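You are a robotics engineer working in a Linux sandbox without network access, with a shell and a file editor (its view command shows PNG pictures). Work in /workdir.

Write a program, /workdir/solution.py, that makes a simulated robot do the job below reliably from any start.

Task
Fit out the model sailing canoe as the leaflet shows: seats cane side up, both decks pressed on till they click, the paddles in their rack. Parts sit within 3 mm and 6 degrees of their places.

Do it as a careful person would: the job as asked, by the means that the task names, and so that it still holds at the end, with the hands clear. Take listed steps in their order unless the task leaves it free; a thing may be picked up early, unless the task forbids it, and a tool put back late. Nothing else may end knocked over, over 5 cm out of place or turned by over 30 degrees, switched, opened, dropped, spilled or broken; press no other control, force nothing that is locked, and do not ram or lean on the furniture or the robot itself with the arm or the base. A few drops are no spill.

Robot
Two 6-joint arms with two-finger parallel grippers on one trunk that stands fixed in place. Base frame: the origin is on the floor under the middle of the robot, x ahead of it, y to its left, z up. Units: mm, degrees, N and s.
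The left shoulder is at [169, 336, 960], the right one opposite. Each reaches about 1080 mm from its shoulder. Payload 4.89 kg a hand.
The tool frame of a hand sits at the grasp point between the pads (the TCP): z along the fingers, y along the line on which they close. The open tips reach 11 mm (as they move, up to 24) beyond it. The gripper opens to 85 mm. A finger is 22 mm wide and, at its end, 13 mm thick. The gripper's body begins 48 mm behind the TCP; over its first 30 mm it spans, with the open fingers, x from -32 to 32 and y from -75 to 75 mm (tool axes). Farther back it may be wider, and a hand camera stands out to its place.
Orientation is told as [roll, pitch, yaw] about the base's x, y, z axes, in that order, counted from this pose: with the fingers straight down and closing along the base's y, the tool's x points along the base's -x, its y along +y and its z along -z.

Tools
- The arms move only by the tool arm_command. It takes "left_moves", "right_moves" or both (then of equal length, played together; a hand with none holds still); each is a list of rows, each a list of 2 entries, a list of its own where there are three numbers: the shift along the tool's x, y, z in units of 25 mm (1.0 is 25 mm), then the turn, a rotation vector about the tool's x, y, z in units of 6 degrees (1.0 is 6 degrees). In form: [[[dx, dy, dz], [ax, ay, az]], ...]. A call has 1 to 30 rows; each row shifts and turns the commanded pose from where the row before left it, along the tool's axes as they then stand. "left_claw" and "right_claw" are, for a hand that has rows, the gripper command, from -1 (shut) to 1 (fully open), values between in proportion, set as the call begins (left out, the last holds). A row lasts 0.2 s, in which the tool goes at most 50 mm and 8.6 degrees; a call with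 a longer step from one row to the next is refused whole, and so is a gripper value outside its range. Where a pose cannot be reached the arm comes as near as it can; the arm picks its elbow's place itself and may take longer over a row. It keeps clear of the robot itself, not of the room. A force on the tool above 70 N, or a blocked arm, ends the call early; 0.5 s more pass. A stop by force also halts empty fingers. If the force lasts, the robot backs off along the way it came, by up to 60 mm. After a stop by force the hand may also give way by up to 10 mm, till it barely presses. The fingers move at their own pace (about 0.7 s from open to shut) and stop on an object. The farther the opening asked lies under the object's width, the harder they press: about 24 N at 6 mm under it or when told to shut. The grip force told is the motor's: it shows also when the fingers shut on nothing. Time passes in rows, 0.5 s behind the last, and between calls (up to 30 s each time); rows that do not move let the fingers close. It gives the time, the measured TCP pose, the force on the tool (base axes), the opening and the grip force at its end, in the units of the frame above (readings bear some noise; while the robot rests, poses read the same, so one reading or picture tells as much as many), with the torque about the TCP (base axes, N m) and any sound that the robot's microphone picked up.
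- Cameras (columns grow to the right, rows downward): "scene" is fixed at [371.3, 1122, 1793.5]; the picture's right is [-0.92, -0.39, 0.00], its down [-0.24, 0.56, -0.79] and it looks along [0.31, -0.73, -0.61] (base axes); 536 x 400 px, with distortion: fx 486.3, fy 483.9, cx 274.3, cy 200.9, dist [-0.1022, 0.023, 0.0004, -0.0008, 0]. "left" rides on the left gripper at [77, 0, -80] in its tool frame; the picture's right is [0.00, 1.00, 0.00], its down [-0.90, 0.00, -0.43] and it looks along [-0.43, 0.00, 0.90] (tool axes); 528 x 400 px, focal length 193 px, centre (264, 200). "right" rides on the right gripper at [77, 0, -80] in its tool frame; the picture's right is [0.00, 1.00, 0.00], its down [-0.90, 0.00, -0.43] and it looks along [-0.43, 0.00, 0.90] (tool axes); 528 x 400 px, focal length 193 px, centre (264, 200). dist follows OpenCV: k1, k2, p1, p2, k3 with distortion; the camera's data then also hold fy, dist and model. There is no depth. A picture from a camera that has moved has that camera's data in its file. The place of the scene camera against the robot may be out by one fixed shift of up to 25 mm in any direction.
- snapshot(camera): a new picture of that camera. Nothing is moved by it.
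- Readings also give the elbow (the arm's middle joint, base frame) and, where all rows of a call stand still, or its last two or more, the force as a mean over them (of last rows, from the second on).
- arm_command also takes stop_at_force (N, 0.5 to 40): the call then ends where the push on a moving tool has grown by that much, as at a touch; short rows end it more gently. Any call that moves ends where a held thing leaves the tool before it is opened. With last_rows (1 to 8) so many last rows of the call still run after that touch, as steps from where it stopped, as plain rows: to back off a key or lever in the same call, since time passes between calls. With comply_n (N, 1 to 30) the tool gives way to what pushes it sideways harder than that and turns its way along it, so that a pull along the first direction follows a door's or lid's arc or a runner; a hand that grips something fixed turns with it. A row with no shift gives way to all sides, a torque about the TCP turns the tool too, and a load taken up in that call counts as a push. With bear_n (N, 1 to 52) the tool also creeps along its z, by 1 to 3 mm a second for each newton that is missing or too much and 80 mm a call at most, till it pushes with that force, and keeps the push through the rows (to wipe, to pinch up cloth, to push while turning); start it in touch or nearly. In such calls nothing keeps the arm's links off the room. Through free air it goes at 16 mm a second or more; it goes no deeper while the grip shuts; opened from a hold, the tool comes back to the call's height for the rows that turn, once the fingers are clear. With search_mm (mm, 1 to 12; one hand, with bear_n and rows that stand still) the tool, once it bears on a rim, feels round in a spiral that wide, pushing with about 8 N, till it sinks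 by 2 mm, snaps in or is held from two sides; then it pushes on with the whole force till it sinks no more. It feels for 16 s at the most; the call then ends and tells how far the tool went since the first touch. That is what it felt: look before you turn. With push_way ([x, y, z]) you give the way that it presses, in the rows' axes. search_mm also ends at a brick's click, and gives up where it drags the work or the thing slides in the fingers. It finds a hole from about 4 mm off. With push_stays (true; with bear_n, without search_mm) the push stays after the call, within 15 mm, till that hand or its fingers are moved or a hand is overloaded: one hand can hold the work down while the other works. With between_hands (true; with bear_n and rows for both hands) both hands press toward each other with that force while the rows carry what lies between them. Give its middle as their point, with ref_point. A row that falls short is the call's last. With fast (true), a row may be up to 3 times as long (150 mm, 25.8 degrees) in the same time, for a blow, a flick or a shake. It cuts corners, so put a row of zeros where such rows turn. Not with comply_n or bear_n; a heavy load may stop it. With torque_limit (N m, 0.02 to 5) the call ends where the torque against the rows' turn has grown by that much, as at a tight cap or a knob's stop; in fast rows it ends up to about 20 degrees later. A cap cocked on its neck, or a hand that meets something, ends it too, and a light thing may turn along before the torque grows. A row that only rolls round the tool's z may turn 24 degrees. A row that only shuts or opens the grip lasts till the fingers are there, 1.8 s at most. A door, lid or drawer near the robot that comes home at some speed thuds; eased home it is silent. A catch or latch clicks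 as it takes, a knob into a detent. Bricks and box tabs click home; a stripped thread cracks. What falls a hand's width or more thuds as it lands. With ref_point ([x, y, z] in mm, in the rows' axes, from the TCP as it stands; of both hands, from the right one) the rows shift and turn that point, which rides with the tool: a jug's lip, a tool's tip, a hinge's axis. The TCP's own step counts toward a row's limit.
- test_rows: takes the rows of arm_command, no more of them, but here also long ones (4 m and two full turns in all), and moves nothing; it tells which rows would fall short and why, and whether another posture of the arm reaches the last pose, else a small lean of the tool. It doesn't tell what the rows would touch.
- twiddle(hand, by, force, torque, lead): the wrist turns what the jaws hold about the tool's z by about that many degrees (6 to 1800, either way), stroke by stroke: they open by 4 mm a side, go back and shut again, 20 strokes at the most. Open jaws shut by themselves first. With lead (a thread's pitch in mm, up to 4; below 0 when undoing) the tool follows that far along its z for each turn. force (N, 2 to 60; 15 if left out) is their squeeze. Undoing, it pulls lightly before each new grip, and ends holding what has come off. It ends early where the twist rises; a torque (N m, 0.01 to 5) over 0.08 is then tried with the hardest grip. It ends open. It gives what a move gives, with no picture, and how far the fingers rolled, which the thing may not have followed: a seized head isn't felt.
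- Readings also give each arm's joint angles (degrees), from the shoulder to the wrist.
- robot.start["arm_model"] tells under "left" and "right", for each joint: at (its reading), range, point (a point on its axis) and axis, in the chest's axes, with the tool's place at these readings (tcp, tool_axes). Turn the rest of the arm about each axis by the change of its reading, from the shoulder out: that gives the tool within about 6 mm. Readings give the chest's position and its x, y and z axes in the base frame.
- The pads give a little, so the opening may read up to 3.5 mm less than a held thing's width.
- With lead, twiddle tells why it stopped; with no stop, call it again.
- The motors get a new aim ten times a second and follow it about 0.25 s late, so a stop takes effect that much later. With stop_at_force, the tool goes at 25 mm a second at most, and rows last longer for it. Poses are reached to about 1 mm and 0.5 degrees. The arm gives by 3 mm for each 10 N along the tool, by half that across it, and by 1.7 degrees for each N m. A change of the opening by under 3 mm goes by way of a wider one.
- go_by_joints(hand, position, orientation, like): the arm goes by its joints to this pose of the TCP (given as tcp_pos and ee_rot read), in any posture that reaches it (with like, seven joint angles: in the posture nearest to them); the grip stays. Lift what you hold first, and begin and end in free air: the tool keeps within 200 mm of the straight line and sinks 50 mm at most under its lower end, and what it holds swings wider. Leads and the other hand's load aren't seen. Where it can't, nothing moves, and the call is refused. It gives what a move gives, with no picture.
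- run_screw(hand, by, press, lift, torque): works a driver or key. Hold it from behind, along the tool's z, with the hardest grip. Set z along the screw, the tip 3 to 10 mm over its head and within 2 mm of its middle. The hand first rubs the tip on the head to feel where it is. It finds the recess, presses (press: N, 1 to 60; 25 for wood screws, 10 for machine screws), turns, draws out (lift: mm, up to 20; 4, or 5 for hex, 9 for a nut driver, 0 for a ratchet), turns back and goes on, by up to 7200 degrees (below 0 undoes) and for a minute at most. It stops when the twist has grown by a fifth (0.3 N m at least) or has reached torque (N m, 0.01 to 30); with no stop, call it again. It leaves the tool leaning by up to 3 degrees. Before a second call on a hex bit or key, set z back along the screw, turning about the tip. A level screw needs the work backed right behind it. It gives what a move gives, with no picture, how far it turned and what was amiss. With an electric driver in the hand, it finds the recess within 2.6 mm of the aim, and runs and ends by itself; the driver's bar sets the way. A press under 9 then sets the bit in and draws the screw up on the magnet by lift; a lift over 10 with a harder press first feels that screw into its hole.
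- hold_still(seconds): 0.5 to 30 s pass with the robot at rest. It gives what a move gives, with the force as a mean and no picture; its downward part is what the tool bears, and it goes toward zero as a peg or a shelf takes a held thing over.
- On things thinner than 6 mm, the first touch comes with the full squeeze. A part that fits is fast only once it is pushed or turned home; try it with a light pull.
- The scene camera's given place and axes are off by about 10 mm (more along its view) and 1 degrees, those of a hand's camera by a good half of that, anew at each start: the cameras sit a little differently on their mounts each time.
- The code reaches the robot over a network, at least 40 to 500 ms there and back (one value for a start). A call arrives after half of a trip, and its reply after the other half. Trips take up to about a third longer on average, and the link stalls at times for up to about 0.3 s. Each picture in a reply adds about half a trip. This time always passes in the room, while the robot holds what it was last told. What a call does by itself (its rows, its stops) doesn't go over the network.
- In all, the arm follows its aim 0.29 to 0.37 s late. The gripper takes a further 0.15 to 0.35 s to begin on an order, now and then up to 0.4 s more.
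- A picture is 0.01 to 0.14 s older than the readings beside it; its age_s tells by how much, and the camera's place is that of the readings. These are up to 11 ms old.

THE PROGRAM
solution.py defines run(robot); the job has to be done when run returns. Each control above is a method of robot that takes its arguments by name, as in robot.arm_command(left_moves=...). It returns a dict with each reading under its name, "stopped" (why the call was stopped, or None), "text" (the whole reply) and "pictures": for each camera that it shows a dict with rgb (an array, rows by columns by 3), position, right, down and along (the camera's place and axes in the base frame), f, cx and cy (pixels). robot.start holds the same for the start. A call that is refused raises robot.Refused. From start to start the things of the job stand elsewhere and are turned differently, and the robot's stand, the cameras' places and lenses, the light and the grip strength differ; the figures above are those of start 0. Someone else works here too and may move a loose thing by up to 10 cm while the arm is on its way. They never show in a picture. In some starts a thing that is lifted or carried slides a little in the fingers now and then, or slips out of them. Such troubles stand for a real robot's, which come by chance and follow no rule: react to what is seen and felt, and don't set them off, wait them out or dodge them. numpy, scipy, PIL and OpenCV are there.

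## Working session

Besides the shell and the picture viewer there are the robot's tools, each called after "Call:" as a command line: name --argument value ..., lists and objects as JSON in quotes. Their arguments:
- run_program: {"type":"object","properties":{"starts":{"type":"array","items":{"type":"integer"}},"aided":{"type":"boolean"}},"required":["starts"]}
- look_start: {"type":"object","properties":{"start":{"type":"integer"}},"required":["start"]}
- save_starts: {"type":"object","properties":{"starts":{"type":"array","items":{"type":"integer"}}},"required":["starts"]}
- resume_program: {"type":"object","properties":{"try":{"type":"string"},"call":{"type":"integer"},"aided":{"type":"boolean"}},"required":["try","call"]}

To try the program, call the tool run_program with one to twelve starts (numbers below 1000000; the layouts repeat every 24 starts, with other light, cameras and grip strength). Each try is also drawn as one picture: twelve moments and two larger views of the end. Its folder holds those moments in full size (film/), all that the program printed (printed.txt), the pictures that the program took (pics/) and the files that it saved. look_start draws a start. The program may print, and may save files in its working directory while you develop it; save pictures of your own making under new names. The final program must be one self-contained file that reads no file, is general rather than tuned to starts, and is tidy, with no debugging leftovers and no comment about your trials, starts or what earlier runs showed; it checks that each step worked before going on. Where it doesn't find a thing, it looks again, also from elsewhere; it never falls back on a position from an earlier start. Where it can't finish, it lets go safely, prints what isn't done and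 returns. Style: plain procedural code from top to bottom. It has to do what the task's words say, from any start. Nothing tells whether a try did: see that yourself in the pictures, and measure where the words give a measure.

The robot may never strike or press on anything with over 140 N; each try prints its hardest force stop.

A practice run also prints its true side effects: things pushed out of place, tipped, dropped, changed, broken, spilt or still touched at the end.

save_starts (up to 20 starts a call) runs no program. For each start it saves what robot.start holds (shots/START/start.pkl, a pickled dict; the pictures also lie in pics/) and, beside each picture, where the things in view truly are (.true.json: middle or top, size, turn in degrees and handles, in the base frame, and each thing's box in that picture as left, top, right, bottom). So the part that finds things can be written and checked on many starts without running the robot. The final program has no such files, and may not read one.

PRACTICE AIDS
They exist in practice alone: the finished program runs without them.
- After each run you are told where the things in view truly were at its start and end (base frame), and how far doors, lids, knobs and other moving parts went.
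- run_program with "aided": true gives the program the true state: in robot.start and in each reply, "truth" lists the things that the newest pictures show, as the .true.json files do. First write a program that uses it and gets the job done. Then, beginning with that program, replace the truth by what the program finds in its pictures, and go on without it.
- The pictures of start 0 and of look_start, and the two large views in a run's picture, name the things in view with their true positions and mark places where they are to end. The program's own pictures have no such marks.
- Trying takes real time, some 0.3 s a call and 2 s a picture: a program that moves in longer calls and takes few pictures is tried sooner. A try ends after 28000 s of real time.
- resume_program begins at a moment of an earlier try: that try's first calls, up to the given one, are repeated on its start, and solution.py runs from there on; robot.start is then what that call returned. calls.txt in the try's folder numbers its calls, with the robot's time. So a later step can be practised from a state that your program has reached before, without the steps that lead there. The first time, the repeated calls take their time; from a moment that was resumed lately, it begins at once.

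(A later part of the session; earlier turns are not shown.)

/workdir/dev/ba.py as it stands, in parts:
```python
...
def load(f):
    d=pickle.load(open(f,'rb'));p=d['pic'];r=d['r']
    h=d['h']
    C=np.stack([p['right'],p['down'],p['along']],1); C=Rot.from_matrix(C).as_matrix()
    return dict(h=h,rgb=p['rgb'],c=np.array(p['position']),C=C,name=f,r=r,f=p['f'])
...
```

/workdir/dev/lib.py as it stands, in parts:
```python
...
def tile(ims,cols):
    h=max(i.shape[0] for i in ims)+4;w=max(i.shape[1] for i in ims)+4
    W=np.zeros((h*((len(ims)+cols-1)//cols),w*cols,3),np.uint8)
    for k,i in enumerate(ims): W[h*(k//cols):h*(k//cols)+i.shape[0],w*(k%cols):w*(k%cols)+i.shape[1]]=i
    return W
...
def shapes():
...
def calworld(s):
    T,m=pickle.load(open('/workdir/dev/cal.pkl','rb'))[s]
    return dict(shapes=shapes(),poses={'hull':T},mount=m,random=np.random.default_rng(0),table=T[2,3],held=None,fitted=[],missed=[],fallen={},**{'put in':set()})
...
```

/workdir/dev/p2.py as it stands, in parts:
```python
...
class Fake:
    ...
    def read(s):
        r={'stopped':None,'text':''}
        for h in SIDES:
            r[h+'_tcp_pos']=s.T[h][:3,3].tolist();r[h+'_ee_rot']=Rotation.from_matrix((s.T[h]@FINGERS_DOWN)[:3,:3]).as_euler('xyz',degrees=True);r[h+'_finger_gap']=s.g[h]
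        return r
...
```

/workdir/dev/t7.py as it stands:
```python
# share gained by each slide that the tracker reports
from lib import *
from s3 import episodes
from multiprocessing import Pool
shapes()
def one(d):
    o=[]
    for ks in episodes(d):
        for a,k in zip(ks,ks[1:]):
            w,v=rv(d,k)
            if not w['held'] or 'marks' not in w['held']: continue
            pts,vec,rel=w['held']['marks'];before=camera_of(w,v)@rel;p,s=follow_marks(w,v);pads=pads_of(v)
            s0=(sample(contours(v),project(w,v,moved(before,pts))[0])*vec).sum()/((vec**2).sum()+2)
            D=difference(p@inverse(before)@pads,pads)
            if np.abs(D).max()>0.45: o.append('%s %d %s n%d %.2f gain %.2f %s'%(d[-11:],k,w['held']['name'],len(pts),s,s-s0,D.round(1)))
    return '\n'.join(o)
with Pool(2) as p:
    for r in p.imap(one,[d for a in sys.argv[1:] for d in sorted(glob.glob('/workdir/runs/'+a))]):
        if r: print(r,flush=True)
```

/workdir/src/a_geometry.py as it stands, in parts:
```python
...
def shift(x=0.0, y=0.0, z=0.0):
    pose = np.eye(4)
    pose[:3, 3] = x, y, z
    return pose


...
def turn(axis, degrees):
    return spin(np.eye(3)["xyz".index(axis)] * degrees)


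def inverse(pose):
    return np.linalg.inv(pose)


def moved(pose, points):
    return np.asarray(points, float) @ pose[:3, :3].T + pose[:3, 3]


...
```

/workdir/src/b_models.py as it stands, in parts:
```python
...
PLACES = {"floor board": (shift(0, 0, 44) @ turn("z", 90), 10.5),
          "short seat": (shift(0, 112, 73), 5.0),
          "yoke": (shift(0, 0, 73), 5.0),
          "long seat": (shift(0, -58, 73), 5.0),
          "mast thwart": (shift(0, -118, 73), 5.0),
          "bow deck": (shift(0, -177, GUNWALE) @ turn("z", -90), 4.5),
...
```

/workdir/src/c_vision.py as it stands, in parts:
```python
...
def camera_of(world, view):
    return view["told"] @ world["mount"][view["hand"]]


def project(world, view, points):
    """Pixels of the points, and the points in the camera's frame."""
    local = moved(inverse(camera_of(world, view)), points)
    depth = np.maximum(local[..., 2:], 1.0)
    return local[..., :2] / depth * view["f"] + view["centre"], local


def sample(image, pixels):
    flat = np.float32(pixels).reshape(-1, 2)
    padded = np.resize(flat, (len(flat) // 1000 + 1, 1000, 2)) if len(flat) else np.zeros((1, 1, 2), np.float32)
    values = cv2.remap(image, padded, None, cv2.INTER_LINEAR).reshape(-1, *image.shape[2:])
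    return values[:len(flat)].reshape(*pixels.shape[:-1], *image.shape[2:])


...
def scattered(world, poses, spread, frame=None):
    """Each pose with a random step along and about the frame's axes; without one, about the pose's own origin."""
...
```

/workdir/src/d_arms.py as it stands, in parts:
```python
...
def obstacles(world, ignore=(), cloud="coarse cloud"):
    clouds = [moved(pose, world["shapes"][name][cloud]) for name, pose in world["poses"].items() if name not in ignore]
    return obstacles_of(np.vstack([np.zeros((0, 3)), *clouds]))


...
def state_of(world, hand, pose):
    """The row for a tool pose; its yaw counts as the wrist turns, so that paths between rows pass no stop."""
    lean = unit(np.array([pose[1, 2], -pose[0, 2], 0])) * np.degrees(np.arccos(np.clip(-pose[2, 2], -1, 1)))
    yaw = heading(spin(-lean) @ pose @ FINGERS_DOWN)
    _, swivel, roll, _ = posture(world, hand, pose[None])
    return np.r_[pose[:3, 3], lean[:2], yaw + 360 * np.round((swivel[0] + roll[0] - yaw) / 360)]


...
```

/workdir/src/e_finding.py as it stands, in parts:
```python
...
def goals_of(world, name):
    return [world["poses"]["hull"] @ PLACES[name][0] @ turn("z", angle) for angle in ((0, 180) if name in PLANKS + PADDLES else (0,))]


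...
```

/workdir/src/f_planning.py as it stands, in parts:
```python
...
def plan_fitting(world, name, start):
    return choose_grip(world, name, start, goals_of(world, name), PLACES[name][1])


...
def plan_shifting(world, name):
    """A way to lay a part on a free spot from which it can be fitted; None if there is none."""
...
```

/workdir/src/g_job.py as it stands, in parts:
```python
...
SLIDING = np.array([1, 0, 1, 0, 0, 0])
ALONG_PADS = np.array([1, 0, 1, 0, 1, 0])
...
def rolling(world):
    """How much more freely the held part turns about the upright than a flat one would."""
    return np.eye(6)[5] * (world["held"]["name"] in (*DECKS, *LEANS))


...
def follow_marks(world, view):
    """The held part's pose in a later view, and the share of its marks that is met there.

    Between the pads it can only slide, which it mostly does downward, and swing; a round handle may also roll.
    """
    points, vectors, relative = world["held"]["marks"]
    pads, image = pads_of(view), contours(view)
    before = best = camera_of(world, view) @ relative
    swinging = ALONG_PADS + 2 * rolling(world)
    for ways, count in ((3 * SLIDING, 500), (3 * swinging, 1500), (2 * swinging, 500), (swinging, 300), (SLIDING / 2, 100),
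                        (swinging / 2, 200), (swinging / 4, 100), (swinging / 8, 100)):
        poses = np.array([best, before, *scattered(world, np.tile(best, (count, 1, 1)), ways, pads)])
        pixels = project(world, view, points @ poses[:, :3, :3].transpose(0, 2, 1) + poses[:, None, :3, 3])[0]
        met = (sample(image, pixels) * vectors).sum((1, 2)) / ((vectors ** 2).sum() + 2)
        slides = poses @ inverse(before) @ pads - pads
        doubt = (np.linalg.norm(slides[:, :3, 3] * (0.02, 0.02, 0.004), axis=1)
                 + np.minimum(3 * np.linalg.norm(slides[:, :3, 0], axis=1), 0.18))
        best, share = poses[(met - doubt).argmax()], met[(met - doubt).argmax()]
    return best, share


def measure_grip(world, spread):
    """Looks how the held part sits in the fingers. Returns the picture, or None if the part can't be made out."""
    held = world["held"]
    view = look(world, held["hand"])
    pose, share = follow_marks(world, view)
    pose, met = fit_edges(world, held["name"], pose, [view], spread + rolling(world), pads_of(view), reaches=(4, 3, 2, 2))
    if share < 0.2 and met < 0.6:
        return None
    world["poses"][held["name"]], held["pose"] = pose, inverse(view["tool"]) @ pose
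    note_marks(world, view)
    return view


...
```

```bash
cd /workdir && ls -la data/0 data | head -12; python3 - <<'E'
def sub(f,a,b):
    s=open(f).read(); assert s.count(a)==1,(f,a,s.count(a)); open(f,'w').write(s.replace(a,b))
g='src/g_job.py'
s=open(g).read()
i=s.index("    before = best = camera_of(world, view) @ relative");j=s.index("def measure_grip")
s=s[:i]+'''    before, finds = camera_of(world, view) @ relative, []
    for ways, wariness in ((SLIDING, 0), (ALONG_PADS + 2 * rolling(world), 0.06)):
        best = before
        for scale, count in ((3, 1500), (2, 500), (1, 300), (0.5, 200), (0.25, 100), (0.12, 100)):
            poses = np.array([best, *scattered(world, np.tile(best, (count, 1, 1)), scale * ways, pads)])
            pixels = project(world, view, points @ poses[:, :3, :3].transpose(0, 2, 1) + poses[:, None, :3, 3])[0]
            met = (sample(image, pixels) * vectors).sum((1, 2)) / ((vectors ** 2).sum() + 2)
            slides = poses @ inverse(before) @ pads - pads
            scores = met - np.linalg.norm(slides[:, :3, 3] * (0.02, 0.02, 0.004), axis=1) - 0.85 * np.linalg.norm(slides[:, :3, 0], axis=1)
            best = poses[scores.argmax()]
        finds.append((scores.max() - wariness, best, met[scores.argmax()]))
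    return max(finds, key=lambda found: found[0])[1:]


'''+s[j:]
open(g,'w').write(s)
E
cd dev; export OMP_NUM_THREADS=1 OPENBLAS_NUM_THREADS=1; python3 t7.py 021_start48 021_start50 021_start62 021_start65 021_start71 020_start28 020_start33; head -c 700 ../shots/0/pics/000_right.true.json
```

```text
021_start50 128 aft paddle n311 0.74 gain 0.11 [ 0.  -0.8 -3.   0.  -0.   0. ]
021_start62 46 short seat n453 0.69 gain 0.38 [-0.3 -0.  -0.6  0.   0.   0. ]
021_start62 68 long seat n454 0.71 gain 0.48 [-0.1  0.  -1.5 -0.  -0.  -0. ]
021_start71 47 short seat n465 0.52 gain 0.02 [-0.3  0.   1.6 -0.   0.  -0. ]
021_start71 86 mast thwart n389 0.72 gain 0.27 [ 0.4 -0.  -2.6 -0.  -0.   0. ]
021_start71 124 fore paddle n382 0.71 gain 0.04 [-0.2 -0.  -1.6  0.   0.   0. ]
021_start71 133 mast n483 0.78 gain 0.28 [ 0.  -0.1 -1.4  0.4  1.9  2.9]
020_start28 94 aft paddle n416 0.73 gain 0.17 [-0.1  0.  -3.7  0.   0.  -0. ]
020_start33 94 aft paddle n381 0.76 gain 0.03 [-0.  -0.  -0.7 -0.  -0.  -0. ]
020_start33 147 pennant n456 0.85 gain 0.02 [ 0.3  0.5  0.3  0.  -0.   0. ]
020_start33 159 pennant n422 0.73 gain 0.06 [ 0.4  0.7  0.1  0.  -0.  -0. ]
{"time_s": 0.0, "things": [{"name": "short seat", "centre": [967.0, 407.0, 748.0], "size": [26.0, 63.0, 8.0], "yaw": -2.0, "tilt": 21, "foot_top_z": [740.0, 757.0], "box": [459, 297, 487, 302]}, {"name": "carrying yoke", "centre": [918.0, 244.0, 760.0], "size": [14.0, 86.0, 8.0], "yaw": -91.0, "tilt": 0, "foot_top_z": [756.0, 764.0], "box": [421, 279, 438, 301]}, {"name": "long seat", "centre": [916.0, 186.0, 760.0], "size": [26.0, 79.0, 8.0], "yaw": -91.0, "tilt": 0, "foot_top_z": [756.0, 764.0], "box": [404, 279, 420, 297]}, {"name": "mast thwart", "centre": [828.0, 408.0, 744.0], "size": [20.0, 61.0, 8.0], "yaw": 172.0, "tilt": 0, "foot_top_z":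 [740.0, 748.0], "box": [482, 260, 508, 269]}ls: cannot access 'data/0': No such file or directory
ls: cannot access 'data': No such file or directory
```

```bash
cd /workdir/dev; export OMP_NUM_THREADS=1 OPENBLAS_NUM_THREADS=1; ls *.pkl; cat > p5.py <<'E'
# planner on tall parts that lie on the table
from lib import *
from multiprocessing import Pool
shapes();PP=pickle.load(open('poses.pkl','rb'))
def one(k):
    R=np.random.default_rng(k);s=k%24;n=['aft paddle','mast','pennant'][k%3]
    w=calworld(s);w['poses']=dict(PP[s]);w.update(chest=np.array([0,0,960.]))
    for m in PLACES:
        if m==n:break
        w['poses'][m]=goals_of(w,m)[0];w['fitted'].append(m)
    sh=w['shapes'][n];a=w['poses'].pop(n)[:3,3];b=goals_of(w,n)[0][:3,3];tree=cKDTree(obstacles(w)[0][:2].T)
    while True:
        c=a+(b-a)*R.uniform(0,1)+R.normal(size=3)*60
        T=shift(c[0],c[1],w['table']+(3 if n=='pennant' else 4))@turn('z',R.uniform(0,360))@turn('x',R.choice([-90,90]))@shift(*-sh['middle'])
        P=moved(T,sh['cloud'])
        if tree.query(P[:,:2])[0].min()>3 and P[:,0].min()>605:break
    w['poses'][n]=T;w['fallen']={n:T};t=time.time()
    p=plan_fitting(w,n,T);o='direct'
    if not p:
        p=plan_shifting(w,n);o='shift'
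        if p: o+=' %.1f then'%p['cost'];T=p['goal'];p=plan_fitting(w,n,T)
    return '%d %s side %d %.0fs '%(k,n,T[2,1],time.time()-t)+(o+' %s cost %.1f %s -> %s'%(p['hand'],p['cost'],state_of(w,p['hand'],T@p['grip']).round(),state_of(w,p['hand'],p['goal']@p['grip']).round()) if p else 'NONE %s'%T[:3,3])
with Pool(2) as p:
    for r in p.imap(one,range(int(sys.argv[1]),int(sys.argv[2]))): print(r,flush=True)
E
timeout 550 python3 p5.py 0 30 | sed 's/  */ /g'
```

```text
E4.pkl
cal.pkl
poses.pkl
0 aft paddle side 1 1s shift 4.4 then right cost 3.2 [ 896. -45. 769. 21. -12. -120.] -> [806. 122. 891. -0. -66. -0.]
1 mast side -1 43s NONE [ 843.56 -373.86 744.16]
2 pennant side 1 1s shift 2.2 then left cost 4.0 [ 874. -103. 768. -36. -0. 90.] -> [673. 37. 899. 0. -54. 0.]
3 aft paddle side -1 1s shift 1.3 then right cost 3.0 [ 858. -104. 768. 24. -0. -90.] -> [756. 72. 890. 0. -66. 0.]
4 mast side -1 31s NONE [ 716.44 -290.42 744.47]
5 pennant side 1 2s shift 7.6 then left cost 3.0 [873. 45. 768. -24. -0. 90.] -> [673. 187. 896. -0. -66. -0.]
6 aft paddle side -1 0s direct left cost 3.4 [904. 10. 768. -36. -2. 93.] -> [757. 72. 893. -0. -54. -0.]
7 mast side 1 0s direct right cost 3.2 [ 840. -374. 768. 8. 22. -21.] -> [ 674. -158. 964. -0. -66. -0.]
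8 pennant side -1 11s NONE [ 681.73 -344.84 742.89]
9 aft paddle side -1 3s NONE [892.58 67.39 744.47]
10 mast side -1 28s NONE [839.92 -34.44 744.26]
11 pennant side 1 2s shift 5.4 then right cost 3.4 [843. -28. 768. 36. 0. -90.] -> [674. 187. 899. 0. -54. 0.]
12 aft paddle side 1 2s shift 7.6 then right cost 3.0 [846. -35. 768. -21. -12. 120.] -> [756. 22. 890. -0. -66. -0.]
13 mast side 0 35s NONE [ 715.09 -465.16 744.28]
14 pennant side 1 0s direct right cost 3.0 [ 802. -245. 768. 24. -3. -98.] -> [673. 137. 896. 0. -66. 0.]
15 aft paddle side 0 0s direct right cost 5.6 [ 831. -164. 769. -22. -10. 116.] -> [756. 22. 888. 0. -66. 0.]
16 mast side 1 1s shift 1.3 then right cost 3.0 [ 848. -149. 769. 24. 0. -90.] -> [ 674. -158. 964. 0. -66. 0.]
17 pennant side 0 32s NONE [ 669.05 -194.12 743.66]
18 aft paddle side 1 1s shift 2.0 then right cost 3.0 [858. -54. 768. 24. 0. -90.] -> [756. 122. 890. 0. -66. 0.]
19 mast side -1 34s NONE [941.52 -42.3 744.36]
20 pennant side -1 31s NONE [ 956.22 -184.78 743.33]
21 aft paddle side 1 0s direct right cost 3.0 [838. -46. 768. -16. -18. 137.] -> [756. 122. 890. 0. -66. 0.]
22 mast side -1 32s NONE [ 827.33 -197.92 744.64]
23 pennant side 1 2s shift 2.0 then left cost 4.1 [874. -85. 768. -24. -0. 90.] -> [674. 137. 896. -0. -66. -0.]
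24 aft paddle side 1 0s direct right cost 3.5 [913. -86. 769. -19. -14. 127.] -> [806. 122. 891. -0. -66. -0.]
25 mast side 0 0s direct right cost 3.5 [ 864. -251. 768. -21. 12. 60.] -> [ 674. -208. 964. -0. -66. -0.]
26 pennant side 1 3s shift 4.3 then left cost 4.0 [ 874. -103. 768. -36. -0. 90.] -> [673. 37. 899. 0. -54. 0.]
27 aft paddle side -1 0s direct left cost 4.5 [891. 49. 768. -22. 10. 65.] -> [756. 72. 890. 0. -66. 0.]
28 mast side 1 1s shift 1.2 then right cost 3.0 [848. -79. 768. 24. 0. -90.] -> [ 675. -108. 964. 0. -66. 0.]
29 pennant side 1 2s shift 6.0 then right cost 3.9 [922. -27. 767. 36. 0. -90.] -> [674. 187. 898. -0. -54. -0.]/workdir/src/f_planning.py:63: RuntimeWarning: divide by zero encountered in divide
  result[..., :3, 3] += rise * way / way[..., 2:]
/workdir/src/f_planning.py:63: RuntimeWarning: invalid value encountered in divide
  result[..., :3, 3] += rise * way / way[..., 2:]
/workdir/src/d_arms.py:100: RuntimeWarning: invalid value encountered in subtract
  links = [a + (b - a) * share for a, b, count in ((wrist + 45 * along, knuckle, 1), (wrist, knuckle, 2), (knuckle, forearm, 3), (forearm, elbow, 8))
/workdir/src/f_planning.py:63: RuntimeWarning: divide by zero encountered in divide
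  result[..., :3, 3] += rise * way / way[..., 2:]
/workdir/src/f_planning.py:63: RuntimeWarning: invalid value encountered in divide
  result[..., :3, 3] += rise * way / way[..., 2:]
/workdir/src/d_arms.py:100: RuntimeWarning: invalid value encountered in subtract
  links = [a + (b - a) * share for a, b, count in ((wrist + 45 * along, knuckle, 1), (wrist, knuckle, 2), (knuckle, forearm, 3), (forearm, elbow, 8))
```

```bash
cd /workdir && ls && wc -l src/*.py && cat build.sh && ls runs | tail -20
```

```text
__pycache__
build.sh
dev
old
pics
runs
shots
show_truth.py
solution.py
src
start0
tab.py
  199 src/a_geometry.py
  160 src/b_models.py
  292 src/c_vision.py
  266 src/d_arms.py
  337 src/e_finding.py
  156 src/f_planning.py
  363 src/g_job.py
 1773 total
#!/bin/sh
cd /workdir
cat src/[a-y]_*.py > solution.py
[ "$1" = dev ] && cat dev/wrap.py >> solution.py
[ -n "$2" ] && cat "$2" >> solution.py
python3 -m py_compile solution.py && wc -l solution.py
019_start25
019_start28
019_start29
019_start31
019_start32
019_start33
019_start34
019_start35
020_start28
020_start33
020_start36
020_start37
021_start48
021_start50
021_start51
021_start60
021_start62
021_start64
021_start65
021_start71
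```

```bash
cd /workdir && cat src/a_geometry.py src/b_models.py
```

```text
"""Fits out the model sailing canoe, in the order of its leaflet.

Every thing on the table has a small model made of convex solids. The hand cameras find each
model by its colours and then fit its edges; a planner picks grips and paths that the arms can
reach and that touch nothing. Lengths are in mm, angles in degrees, poses are 4 x 4 matrices.
"""
import functools
import itertools
import re

import cv2
import numpy as np
from scipy.spatial import ConvexHull, cKDTree
from scipy.spatial.transform import Rotation


# ---------------------------------------------------------------- poses

def shift(x=0.0, y=0.0, z=0.0):
    pose = np.eye(4)
    pose[:3, 3] = x, y, z
    return pose


def spin(vector):
    pose = np.eye(4)
    pose[:3, :3] = Rotation.from_rotvec(np.radians(vector)).as_matrix()
    return pose


def turn(axis, degrees):
    return spin(np.eye(3)["xyz".index(axis)] * degrees)


def inverse(pose):
    return np.linalg.inv(pose)


def moved(pose, points):
    return np.asarray(points, float) @ pose[:3, :3].T + pose[:3, 3]


def rotation_vector(matrix):
    return Rotation.from_matrix(matrix[:3, :3]).as_rotvec(degrees=True)


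def nudged(pose, step):
    """The pose shifted by step[:3] and turned about its own origin by step[3:], in base axes."""
    result = spin(step[3:]) @ pose
    result[:3, 3] = pose[:3, 3] + step[:3]
    return result


def difference(pose, other):
    """The step that takes other to pose."""
    return np.r_[pose[:3, 3] - other[:3, 3], rotation_vector(pose[:3, :3] @ other[:3, :3].T)]


def apart(pose, other):
    """Distance and angle between two poses."""
    step = difference(pose, other)
    return np.linalg.norm(step[:3]), np.linalg.norm(step[3:])


def heading(pose):
    return np.degrees(np.arctan2(pose[1, 0], pose[0, 0]))


def unit(vectors):
    return vectors / np.maximum(np.linalg.norm(vectors, axis=-1, keepdims=True), 1e-9)


def levelled(pose, point):
    """The pose tipped about one of its points till that axis of it which is most nearly upright is quite so."""
    axis = pose[:3, np.abs(pose[2, :3]).argmax()]
    way = np.cross(axis, (0, 0, np.sign(axis[2])))
    tip = unit(way) * np.degrees(np.arcsin(np.linalg.norm(way)))
    return nudged(pose @ shift(*point), np.r_[0, 0, 0, tip]) @ inverse(shift(*point))


# ---------------------------------------------------------------- models

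def box(xs, ys, zs):
    return np.array(list(itertools.product(xs, ys, zs)), float)


def prism(outline, zs):
    return np.array([(x, y, z) for x, y in outline for z in zs], float)


def circle(x, y, radius, sides=16):
    angles = (np.arange(sides) + 0.5) * 2 * np.pi / sides
    return np.c_[x + radius * np.cos(angles), y + radius * np.sin(angles)]


def rectangle(x0, x1, y0, y1):
    return np.array([(x0, y0), (x1, y0), (x1, y1), (x0, y1)], float)


def spaced(start, end, step):
    count = max(1, int(round(np.linalg.norm(end - start) / step)))
    return start + (np.arange(count)[:, None] + 0.5) / count * (end - start)


def thinned(points, cell):
    return points[np.unique((points / cell).round(), axis=0, return_index=True)[1]]


def line(points, z, paint, closed=True, rim=False):
    """Edges of a level patch whose paint lies left of the points; a rim counts only as an outline."""
    points = np.c_[points, np.full(len(points), z)]
    ends = np.roll(points, -1, 0) if closed else points[1:]
    up = np.array([0.0, 0.0, 1.0])
    return [(a, b, up, unit(np.cross(b - a, up)) if rim else up, paint, "round" if rim else "patch")
            for a, b in zip(points, ends)]


def model(solids, lines=(), rough=(), step=3.0, bevel=0.0, sunk=-np.inf):
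    """Samples faces and edges of convex solids, given as (corners, paint).

    Rough solids give no edges; faces below the height sunk mostly stand in a hole and give no colour.
    """
    planes, faces, edges, frame = [], [], list(lines), []
    for number, (corners, paint) in enumerate([*solids, *rough]):
        hull = ConvexHull(corners)
        planes.append(np.unique(hull.equations.round(6), axis=0))
        for index, triangle in enumerate(hull.simplices):
            a, b, c = corners[triangle]
            normal = hull.equations[index, :3]
            area = np.linalg.norm(np.cross(b - a, c - a)) / 2
            count = int(np.ceil(area / step ** 2))
            mix = (0.3 + np.outer(np.arange(count), [0.754878, 0.569840])) % 1
            mix = np.where(mix.sum(1, keepdims=True) > 1, 1 - mix, mix)
            faces += [(*point, *normal, area / count, PAINTS.index(paint)) for point in a + mix @ [b - a, c - a]]
            for side, neighbour in enumerate(hull.neighbors[index]):
                other = hull.equations[neighbour, :3]
                if neighbour > index and normal @ other < 0.9999:
                    start, end = corners[np.delete(triangle, side)]
                    if np.cross(end - start, normal) @ other < 0:
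                        start, end = end, start
                    frame += [start, end, *spaced(start, end, step)]
                    if number < len(solids):
                        edges.append((start, end, normal, other, paint, "sharp" if normal @ other < 0.7 else "round"))
    samples = np.array([(*point, *unit(end - start), *left, *right, PAINTS.index(paint), EDGE_KINDS.index(kind), number)
                        for number, (start, end, left, right, paint, kind) in enumerate(edges)
                        for point in spaced(start, end, 0.7 * step)]).reshape(-1, 15)
    faces, frame, pieces = np.array(faces), np.array(frame), [corners for corners, _ in [*solids, *rough]]
    shape = {"planes": np.vstack(planes), "firsts": np.cumsum([0] + [len(p) for p in planes[:-1]]),
             "corners": np.vstack(pieces), "bevel": bevel,
             "solids": np.split(np.arange(sum(map(len, pieces))), np.cumsum([len(p) for p in pieces[:-1]]))}
    faces = faces[depth_in(shape, faces[:, :3] + 0.2 * faces[:, 3:6]) < 0]
    over, left, right = (depth_in(shape, samples[:, :3] + 0.3 * (a * samples[:, 6:9] + b * samples[:, 9:12])) > 0.1
                         for a, b in ((1, 1), (1, -1), (-1, 1)))
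    drawn = samples[:, 14] < len(lines)
    shape["edges"] = samples[drawn | ~(over | left | right) | over & (left != right)]
    shape["faces"] = faces[(faces[:, 7] > 0) & (faces[:, 2] > sunk)]
    cloud = np.vstack([frame, faces[:, :3]])
    shape["cloud"], shape["coarse cloud"] = thinned(cloud, 0.6 * step), thinned(cloud, 5.0)
    shape["middle"] = (cloud.min(0) + cloud.max(0)) / 2
    shape["radius"] = np.linalg.norm(cloud - shape["middle"], axis=1).max()
    pick_samples(shape)
    return shape


def pick_samples(shape, count=110):
    """A few faces, evenly by area, and a few edges: enough to score a pose by colour."""
    area = np.cumsum(shape["faces"][:, 6])
    shape["few faces"] = shape["faces"][np.searchsorted(area, (np.arange(count) + 0.5) / count * area[-1])]
    edges = shape["edges"][shape["edges"][:, 13] < 2]
    edges = edges[~hidden_by(shape, np.eye(4), np.array([0, 0, -9000.0]), halo_of(edges))]
    shape["few edges"] = edges[np.linspace(0, len(edges) - 1, count).astype(int)]


def halo_of(edges):
    """Points a little outside the edges."""
    return edges[:, :3] + 3.5 * unit(edges[:, 6:9] + edges[:, 9:12])


def depth_in(shape, points):
    """How deep each point lies in the shape; negative outside it."""
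    heights = points @ shape["planes"][:, :3].T + shape["planes"][:, 3]
    return -np.maximum.reduceat(heights, shape["firsts"], axis=1).min(1)


def hidden_by(shape, pose, eye, points):
    """Which points the shape hides from the eye."""
    back = inverse(pose)
    points, eye = moved(back, points), moved(back, eye)
    near = np.linalg.norm(np.cross(unit(points - eye), shape["middle"] - eye), axis=1) < shape["radius"]
    normals, offsets = shape["planes"][:, :3], shape["planes"][:, 3] + 0.25
    at_point, at_eye = points[near] @ normals.T + offsets, normals @ eye + offsets
    crossing = at_point / np.where(np.abs(at_point - at_eye) < 1e-9, 1e-9, at_point - at_eye)
    enter = np.where(at_point > 0, np.where(at_eye > 0, 2.0, crossing), 0.0)
    leave = np.where((at_eye > 0) & (at_point <= 0), crossing, 1.0)
    hidden = np.zeros(len(points), bool)
    hidden[near] = (np.maximum.reduceat(enter, shape["firsts"], axis=1)
                    < np.minimum.reduceat(leave, shape["firsts"], axis=1)).any(1)
    return hidden


# ---------------------------------------------------------------- the kit

PAINTS = [None, "table", "tan", "brown", "brass", "blue", "ash", "cedar", "white", "red", "dark"]
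EDGE_KINDS = ["sharp", "round", "patch"]
TABLE_HEIGHT = 740.0
WORK_AREA = np.array([(560, -800), (1250, 700)])
GUNWALE = 74.0


def beam(y):
    """Half the hull's width at the gunwale, y from its middle."""
    return 46.0 * (1 - (np.abs(y) / 228.2) ** 2.4)


def hull_model():
    """Origin on the table under the hull's middle; x points to the rack, y to the stern."""
    rough, lines = [], []
    section = [(0.0, 39.5), (0.5, 39.5), (0.78, 43.0), (0.94, 54.0), (1.0, 70.0)]
    for side, y0 in itertools.product((-1, 1), range(-150, 150, 50)):
        for (f0, z0), (f1, z1) in zip(section, section[1:]):
            rough.append((np.array([(side * (f * (beam(y) - 2.3) + out * f), y, z - out * (1.01 - f))
                                    for y in (y0, y0 + 50) for f, z in ((f0, z0), (f1, z1)) for out in (0, 3.5)]), "cedar"))
        rough.append((prism([(side * (beam(y) + out), y) for y in (y0, y0 + 50) for out in (-2.2, 2)], (70, GUNWALE)), "brown"))
    for end in (-1, 1):
        ys = end * np.linspace(150, 209, 6)
        rough.append((prism([(side * (beam(y) - 2.4), y) for y in ys for side in (-1, 1)], (72, GUNWALE)), "tan"))
        rough.append((prism([(side * (beam(y) + 2), y) for y in ys for side in (-1, 1)], (48, GUNWALE - 0.1)), "brown"))
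        rough.append((box((-4.5, 4.5), (end * 167, end * 187), (GUNWALE, 78.5)), "tan"))
        rough.append((np.array([(x, end * y, z) for x in (-4, 4) for y, z in ((210, 50), (210, 76), (228, 98), (237, 95), (228, 60))]), "brown"))
        rough.append((prism(circle(0, end * 55, 2.2, 6), (39.5, 50)), "brass"))
        plate = [(-end * (beam(y) - 2.4), y) for y in ys[::-1]] + [(end * (beam(y) - 2.4), y) for y in ys]
        lines += line(np.array(plate), GUNWALE, "tan", closed=False)
        ys = end * np.linspace(-210, 210, 29)
        lines += line(np.c_[end * (beam(ys) + 2), ys], GUNWALE, "brown", closed=False, rim=True)
    for y in (48, 112):
        lines += line(rectangle(79.5, 84.5, y - 12.5, y + 12.5), 35.5, "dark")
    lines += line(circle(0, -118, 5.0, 8)[::-1], 49.2, "tan")
    for xs, ys, zs, paint in (((-9.8, 9.8), (-127.8, -108.2), (39.5, 49.2), "tan"),
                              ((-47.7, 96.7), (-149.6, 149.6), (0, 17.0), "white")):
        rough.append((box(xs, ys, zs), paint))
        lines += line(rectangle(*xs, *ys), zs[1], paint, rim=True)
    shape = model([(box((73.3, 90.7), (20.4, 139.6), (17.0, 35.5)), "brown")], lines, rough, step=4.0)
    faces = shape["faces"][shape["faces"][:, 5] > 0.5]
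    shape["faces"] = faces[~hidden_by(shape, np.eye(4), np.array([0, 0, 900.0]), faces[:, :3])]
    pick_samples(shape, 250)
    pockets = [(box((side * x, side * beam(y)), (y - half, y + half), (60, GUNWALE)), "cedar") for side in (-1, 1)
               for x, y, half in ((26, 112, 16.5), (38, 0, 10.5), (34.5, -58, 16.5), (24.5, -118, 13.5))]
    shape["cloud"] = np.vstack([shape["cloud"], model(pockets, step=4.0)["cloud"]])
    return shape


def plank_model(length, width, thickness, paint, bevel, holes=(), radius=0.0):
    """Origin in the middle; x runs along it."""
    solid = box((-length / 2, length / 2), (-width / 2, width / 2), (-thickness / 2, thickness / 2))
    lines = [edge for x in holes for edge in line(circle(x, 0, radius, 8)[::-1], thickness / 2, paint)]
    return model([(solid, paint)], lines, step=2.5, bevel=bevel)


def deck_model(knob):
    """Origin under the knob; x points to the narrow end."""
    outline = [(y - 177, side * (beam(y) + 2)) for y in (151, 179, 207) for side in (-1, 1)]
    return model([(prism(outline, (0.2, 7.9)), "brown"), (prism(circle(0, 0, knob), (7.9, 24)), "brass")],
                 step=2.5, bevel=1.3)


def paddle_model():
    """Origin at the blade's end; the blade is wide along x."""
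    blade = np.vstack([box((-12, 12), (-2, 2), (0, 42)), box((-3, 3), (-2, 2), (64, 64))])
    handle = np.vstack([box((-x, x), (-y, y), (125.5 - z, 125.5 + z)) for x, y, z in ((9, 2.5, 4), (7.5, 4, 4), (7.5, 2.5, 5.5))])
    return model([(blade, "ash"), (prism(circle(0, 0, 3, 12), (64, 120)), "ash"), (handle, "ash")], step=2.5, bevel=0.5, sunk=30)


def mast_model():
    """Origin at the foot; the sail points along x."""
    boom = prism(circle(-69, 0, 2.5, 8), (4, 104)) @ turn("y", 90)[:3, :3].T
    sail = np.array([(x, y, z) for x, z in ((4, 72), (102, 72), (4, 167)) for y in (-0.4, 0.4)])
    return model([(prism(circle(0, 0, 4, 12), (0, 190)), "tan"), (boom, "tan")], rough=[(sail, None)], step=3.0, sunk=40)


def pennant_model():
    """Origin at the foot; the flag points along x."""
    flag = np.array([(x, y, z) for x, z in ((3, 41), (34, 51), (3, 61)) for y in (-0.4, 0.4)])
    return model([(prism(circle(0, 0, 3, 12), (0, 75)), "tan"), (flag, "red")], step=2.0, sunk=16)


def rest_model():
    rails = [(box((-140, 140), (y - 3, y + 3), (6, 16)), "blue") for y in (-24, 24)]
    return model([(box((-140, 140), (-40, 40), (1, 6)), "blue"), *rails], step=4.0)


def block_model():
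    return model([(box((-110, 110), (-30, 30), (0, 22)), "blue")], step=4.0)


def leaflet_model():
    """A tent card; its printed side faces -x."""
    front, whole = (np.array([(x, y, z) for x, z in section for y in (-210, 210)]) for section in
                    (((-96, 0), (57, 265), (58, 263), (-94, 0)), ((-93, 0), (58, 262), (96, 0))))
    shape = model([(front, "white")], rough=[(whole, None)], step=10.0)
    shape["faces"] = shape["faces"][shape["faces"][:, 3] < 0]
    pick_samples(shape)
    return shape


def gripper_boxes(gap):
    """Middles and half sizes of the boxes that make up a hand, in its tool frame."""
    tip, inner = finger_tip(gap), gap / 2
    outer = min(inner + 44, 76)
    sided = [(11, inner, inner + 7, tip - 37.5, tip), (11, inner, inner + 13.5, tip - 37.5, tip - 6),
             (19.5, inner, inner + 14, tip - 60, tip - 38), (13.5, inner, inner + 22, tip - 60, tip - 37),
             (13.5, inner, inner + 32, tip - 60, tip - 44), (15, inner, outer, tip - 80, tip - 54),
             (19.5, 20, max(outer, 68), -95, tip - 72)]
    spans = [(-x, x, *sorted((side * y0, side * y1)), z0, z1) for x, y0, y1, z0, z1 in sided for side in (-1, 1)]
    spans += [(-32, 32, -40, 40, -103, -48), (-56, -32, -19, 19, -120, -83), (38, 99, -15, 15, -120, -83),
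              (-40, 40, -40, 40, -200, -103)]
    spans = np.array(spans, float).reshape(-1, 3, 2)
    return spans.mean(2), (spans[..., 1] - spans[..., 0]) / 2


def finger_tip(gap):
    """How far the finger tips reach beyond the TCP."""
    return float(np.interp(gap, [0, 14, 25, 34, 42, 64, 85], [24.2, 24.2, 23.8, 23.1, 22.1, 17.8, 10.6]))


def build_shapes():
    paddle = paddle_model()
    return {"hull": hull_model(), "rest": rest_model(), "block": block_model(), "leaflet": leaflet_model(),
            "floor board": plank_model(149.6, 25.7, 9, "tan", 0.6, (-55, 55), 3.15),
            "short seat": plank_model(62.7, 25.9, 8, "tan", 1.3), "long seat": plank_model(79, 25.9, 8, "tan", 1.3),
            "yoke": plank_model(85.7, 14, 8, "brown", 1.5), "mast thwart": plank_model(61, 20, 8, "brown", 1.2, (0,), 5.2),
            "bow deck": deck_model(7.5), "stern deck": deck_model(8.0),
            "fore paddle": paddle, "aft paddle": paddle, "mast": mast_model(), "pennant": pennant_model()}


# How the tall parts stand in their block.
IN_BLOCK = {"mast": shift(-45, 0, 6) @ turn("z", 180) @ turn("y", 3.6),
            "fore paddle": shift(0, 0, 6) @ turn("z", 90) @ turn("x", -2),
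            "aft paddle": shift(41, 0, 6) @ turn("z", 90) @ turn("x", -2),
            "pennant": shift(85.5, 0, 6) @ turn("y", 2.3)}


# Each part in the leaflet's order: its pose in the hull, and how far it sinks in.
PLACES = {"floor board": (shift(0, 0, 44) @ turn("z", 90), 10.5),
          "short seat": (shift(0, 112, 73), 5.0),
          "yoke": (shift(0, 0, 73), 5.0),
          "long seat": (shift(0, -58, 73), 5.0),
          "mast thwart": (shift(0, -118, 73), 5.0),
          "bow deck": (shift(0, -177, GUNWALE) @ turn("z", -90), 4.5),
          "stern deck": (shift(0, 177, GUNWALE) @ turn("z", 90), 4.5),
          "aft paddle": (shift(82, 112, 20.5) @ turn("z", 90), 15.0),
          "fore paddle": (shift(82, 48, 20.5) @ turn("z", 90), 15.0),
          "mast": (shift(0, -118, 40) @ turn("z", 90), 37.0),
          "pennant": (shift(0, 177, 83) @ turn("z", 90), 15.0)}
# How far a pole leans toward its cloth when it stands in its place, and which later part holds an earlier one in.
LEANS = {"mast": 2.4, "pennant": 1.5}
HELD_IN_BY = {"floor board": "yoke", "mast thwart": "mast", "stern deck": "pennant"}
PLANKS = ["floor board", "long seat", "short seat", "yoke", "mast thwart"]
DECKS = ["bow deck", "stern deck"]
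PADDLES = ["fore paddle", "aft paddle"]
```

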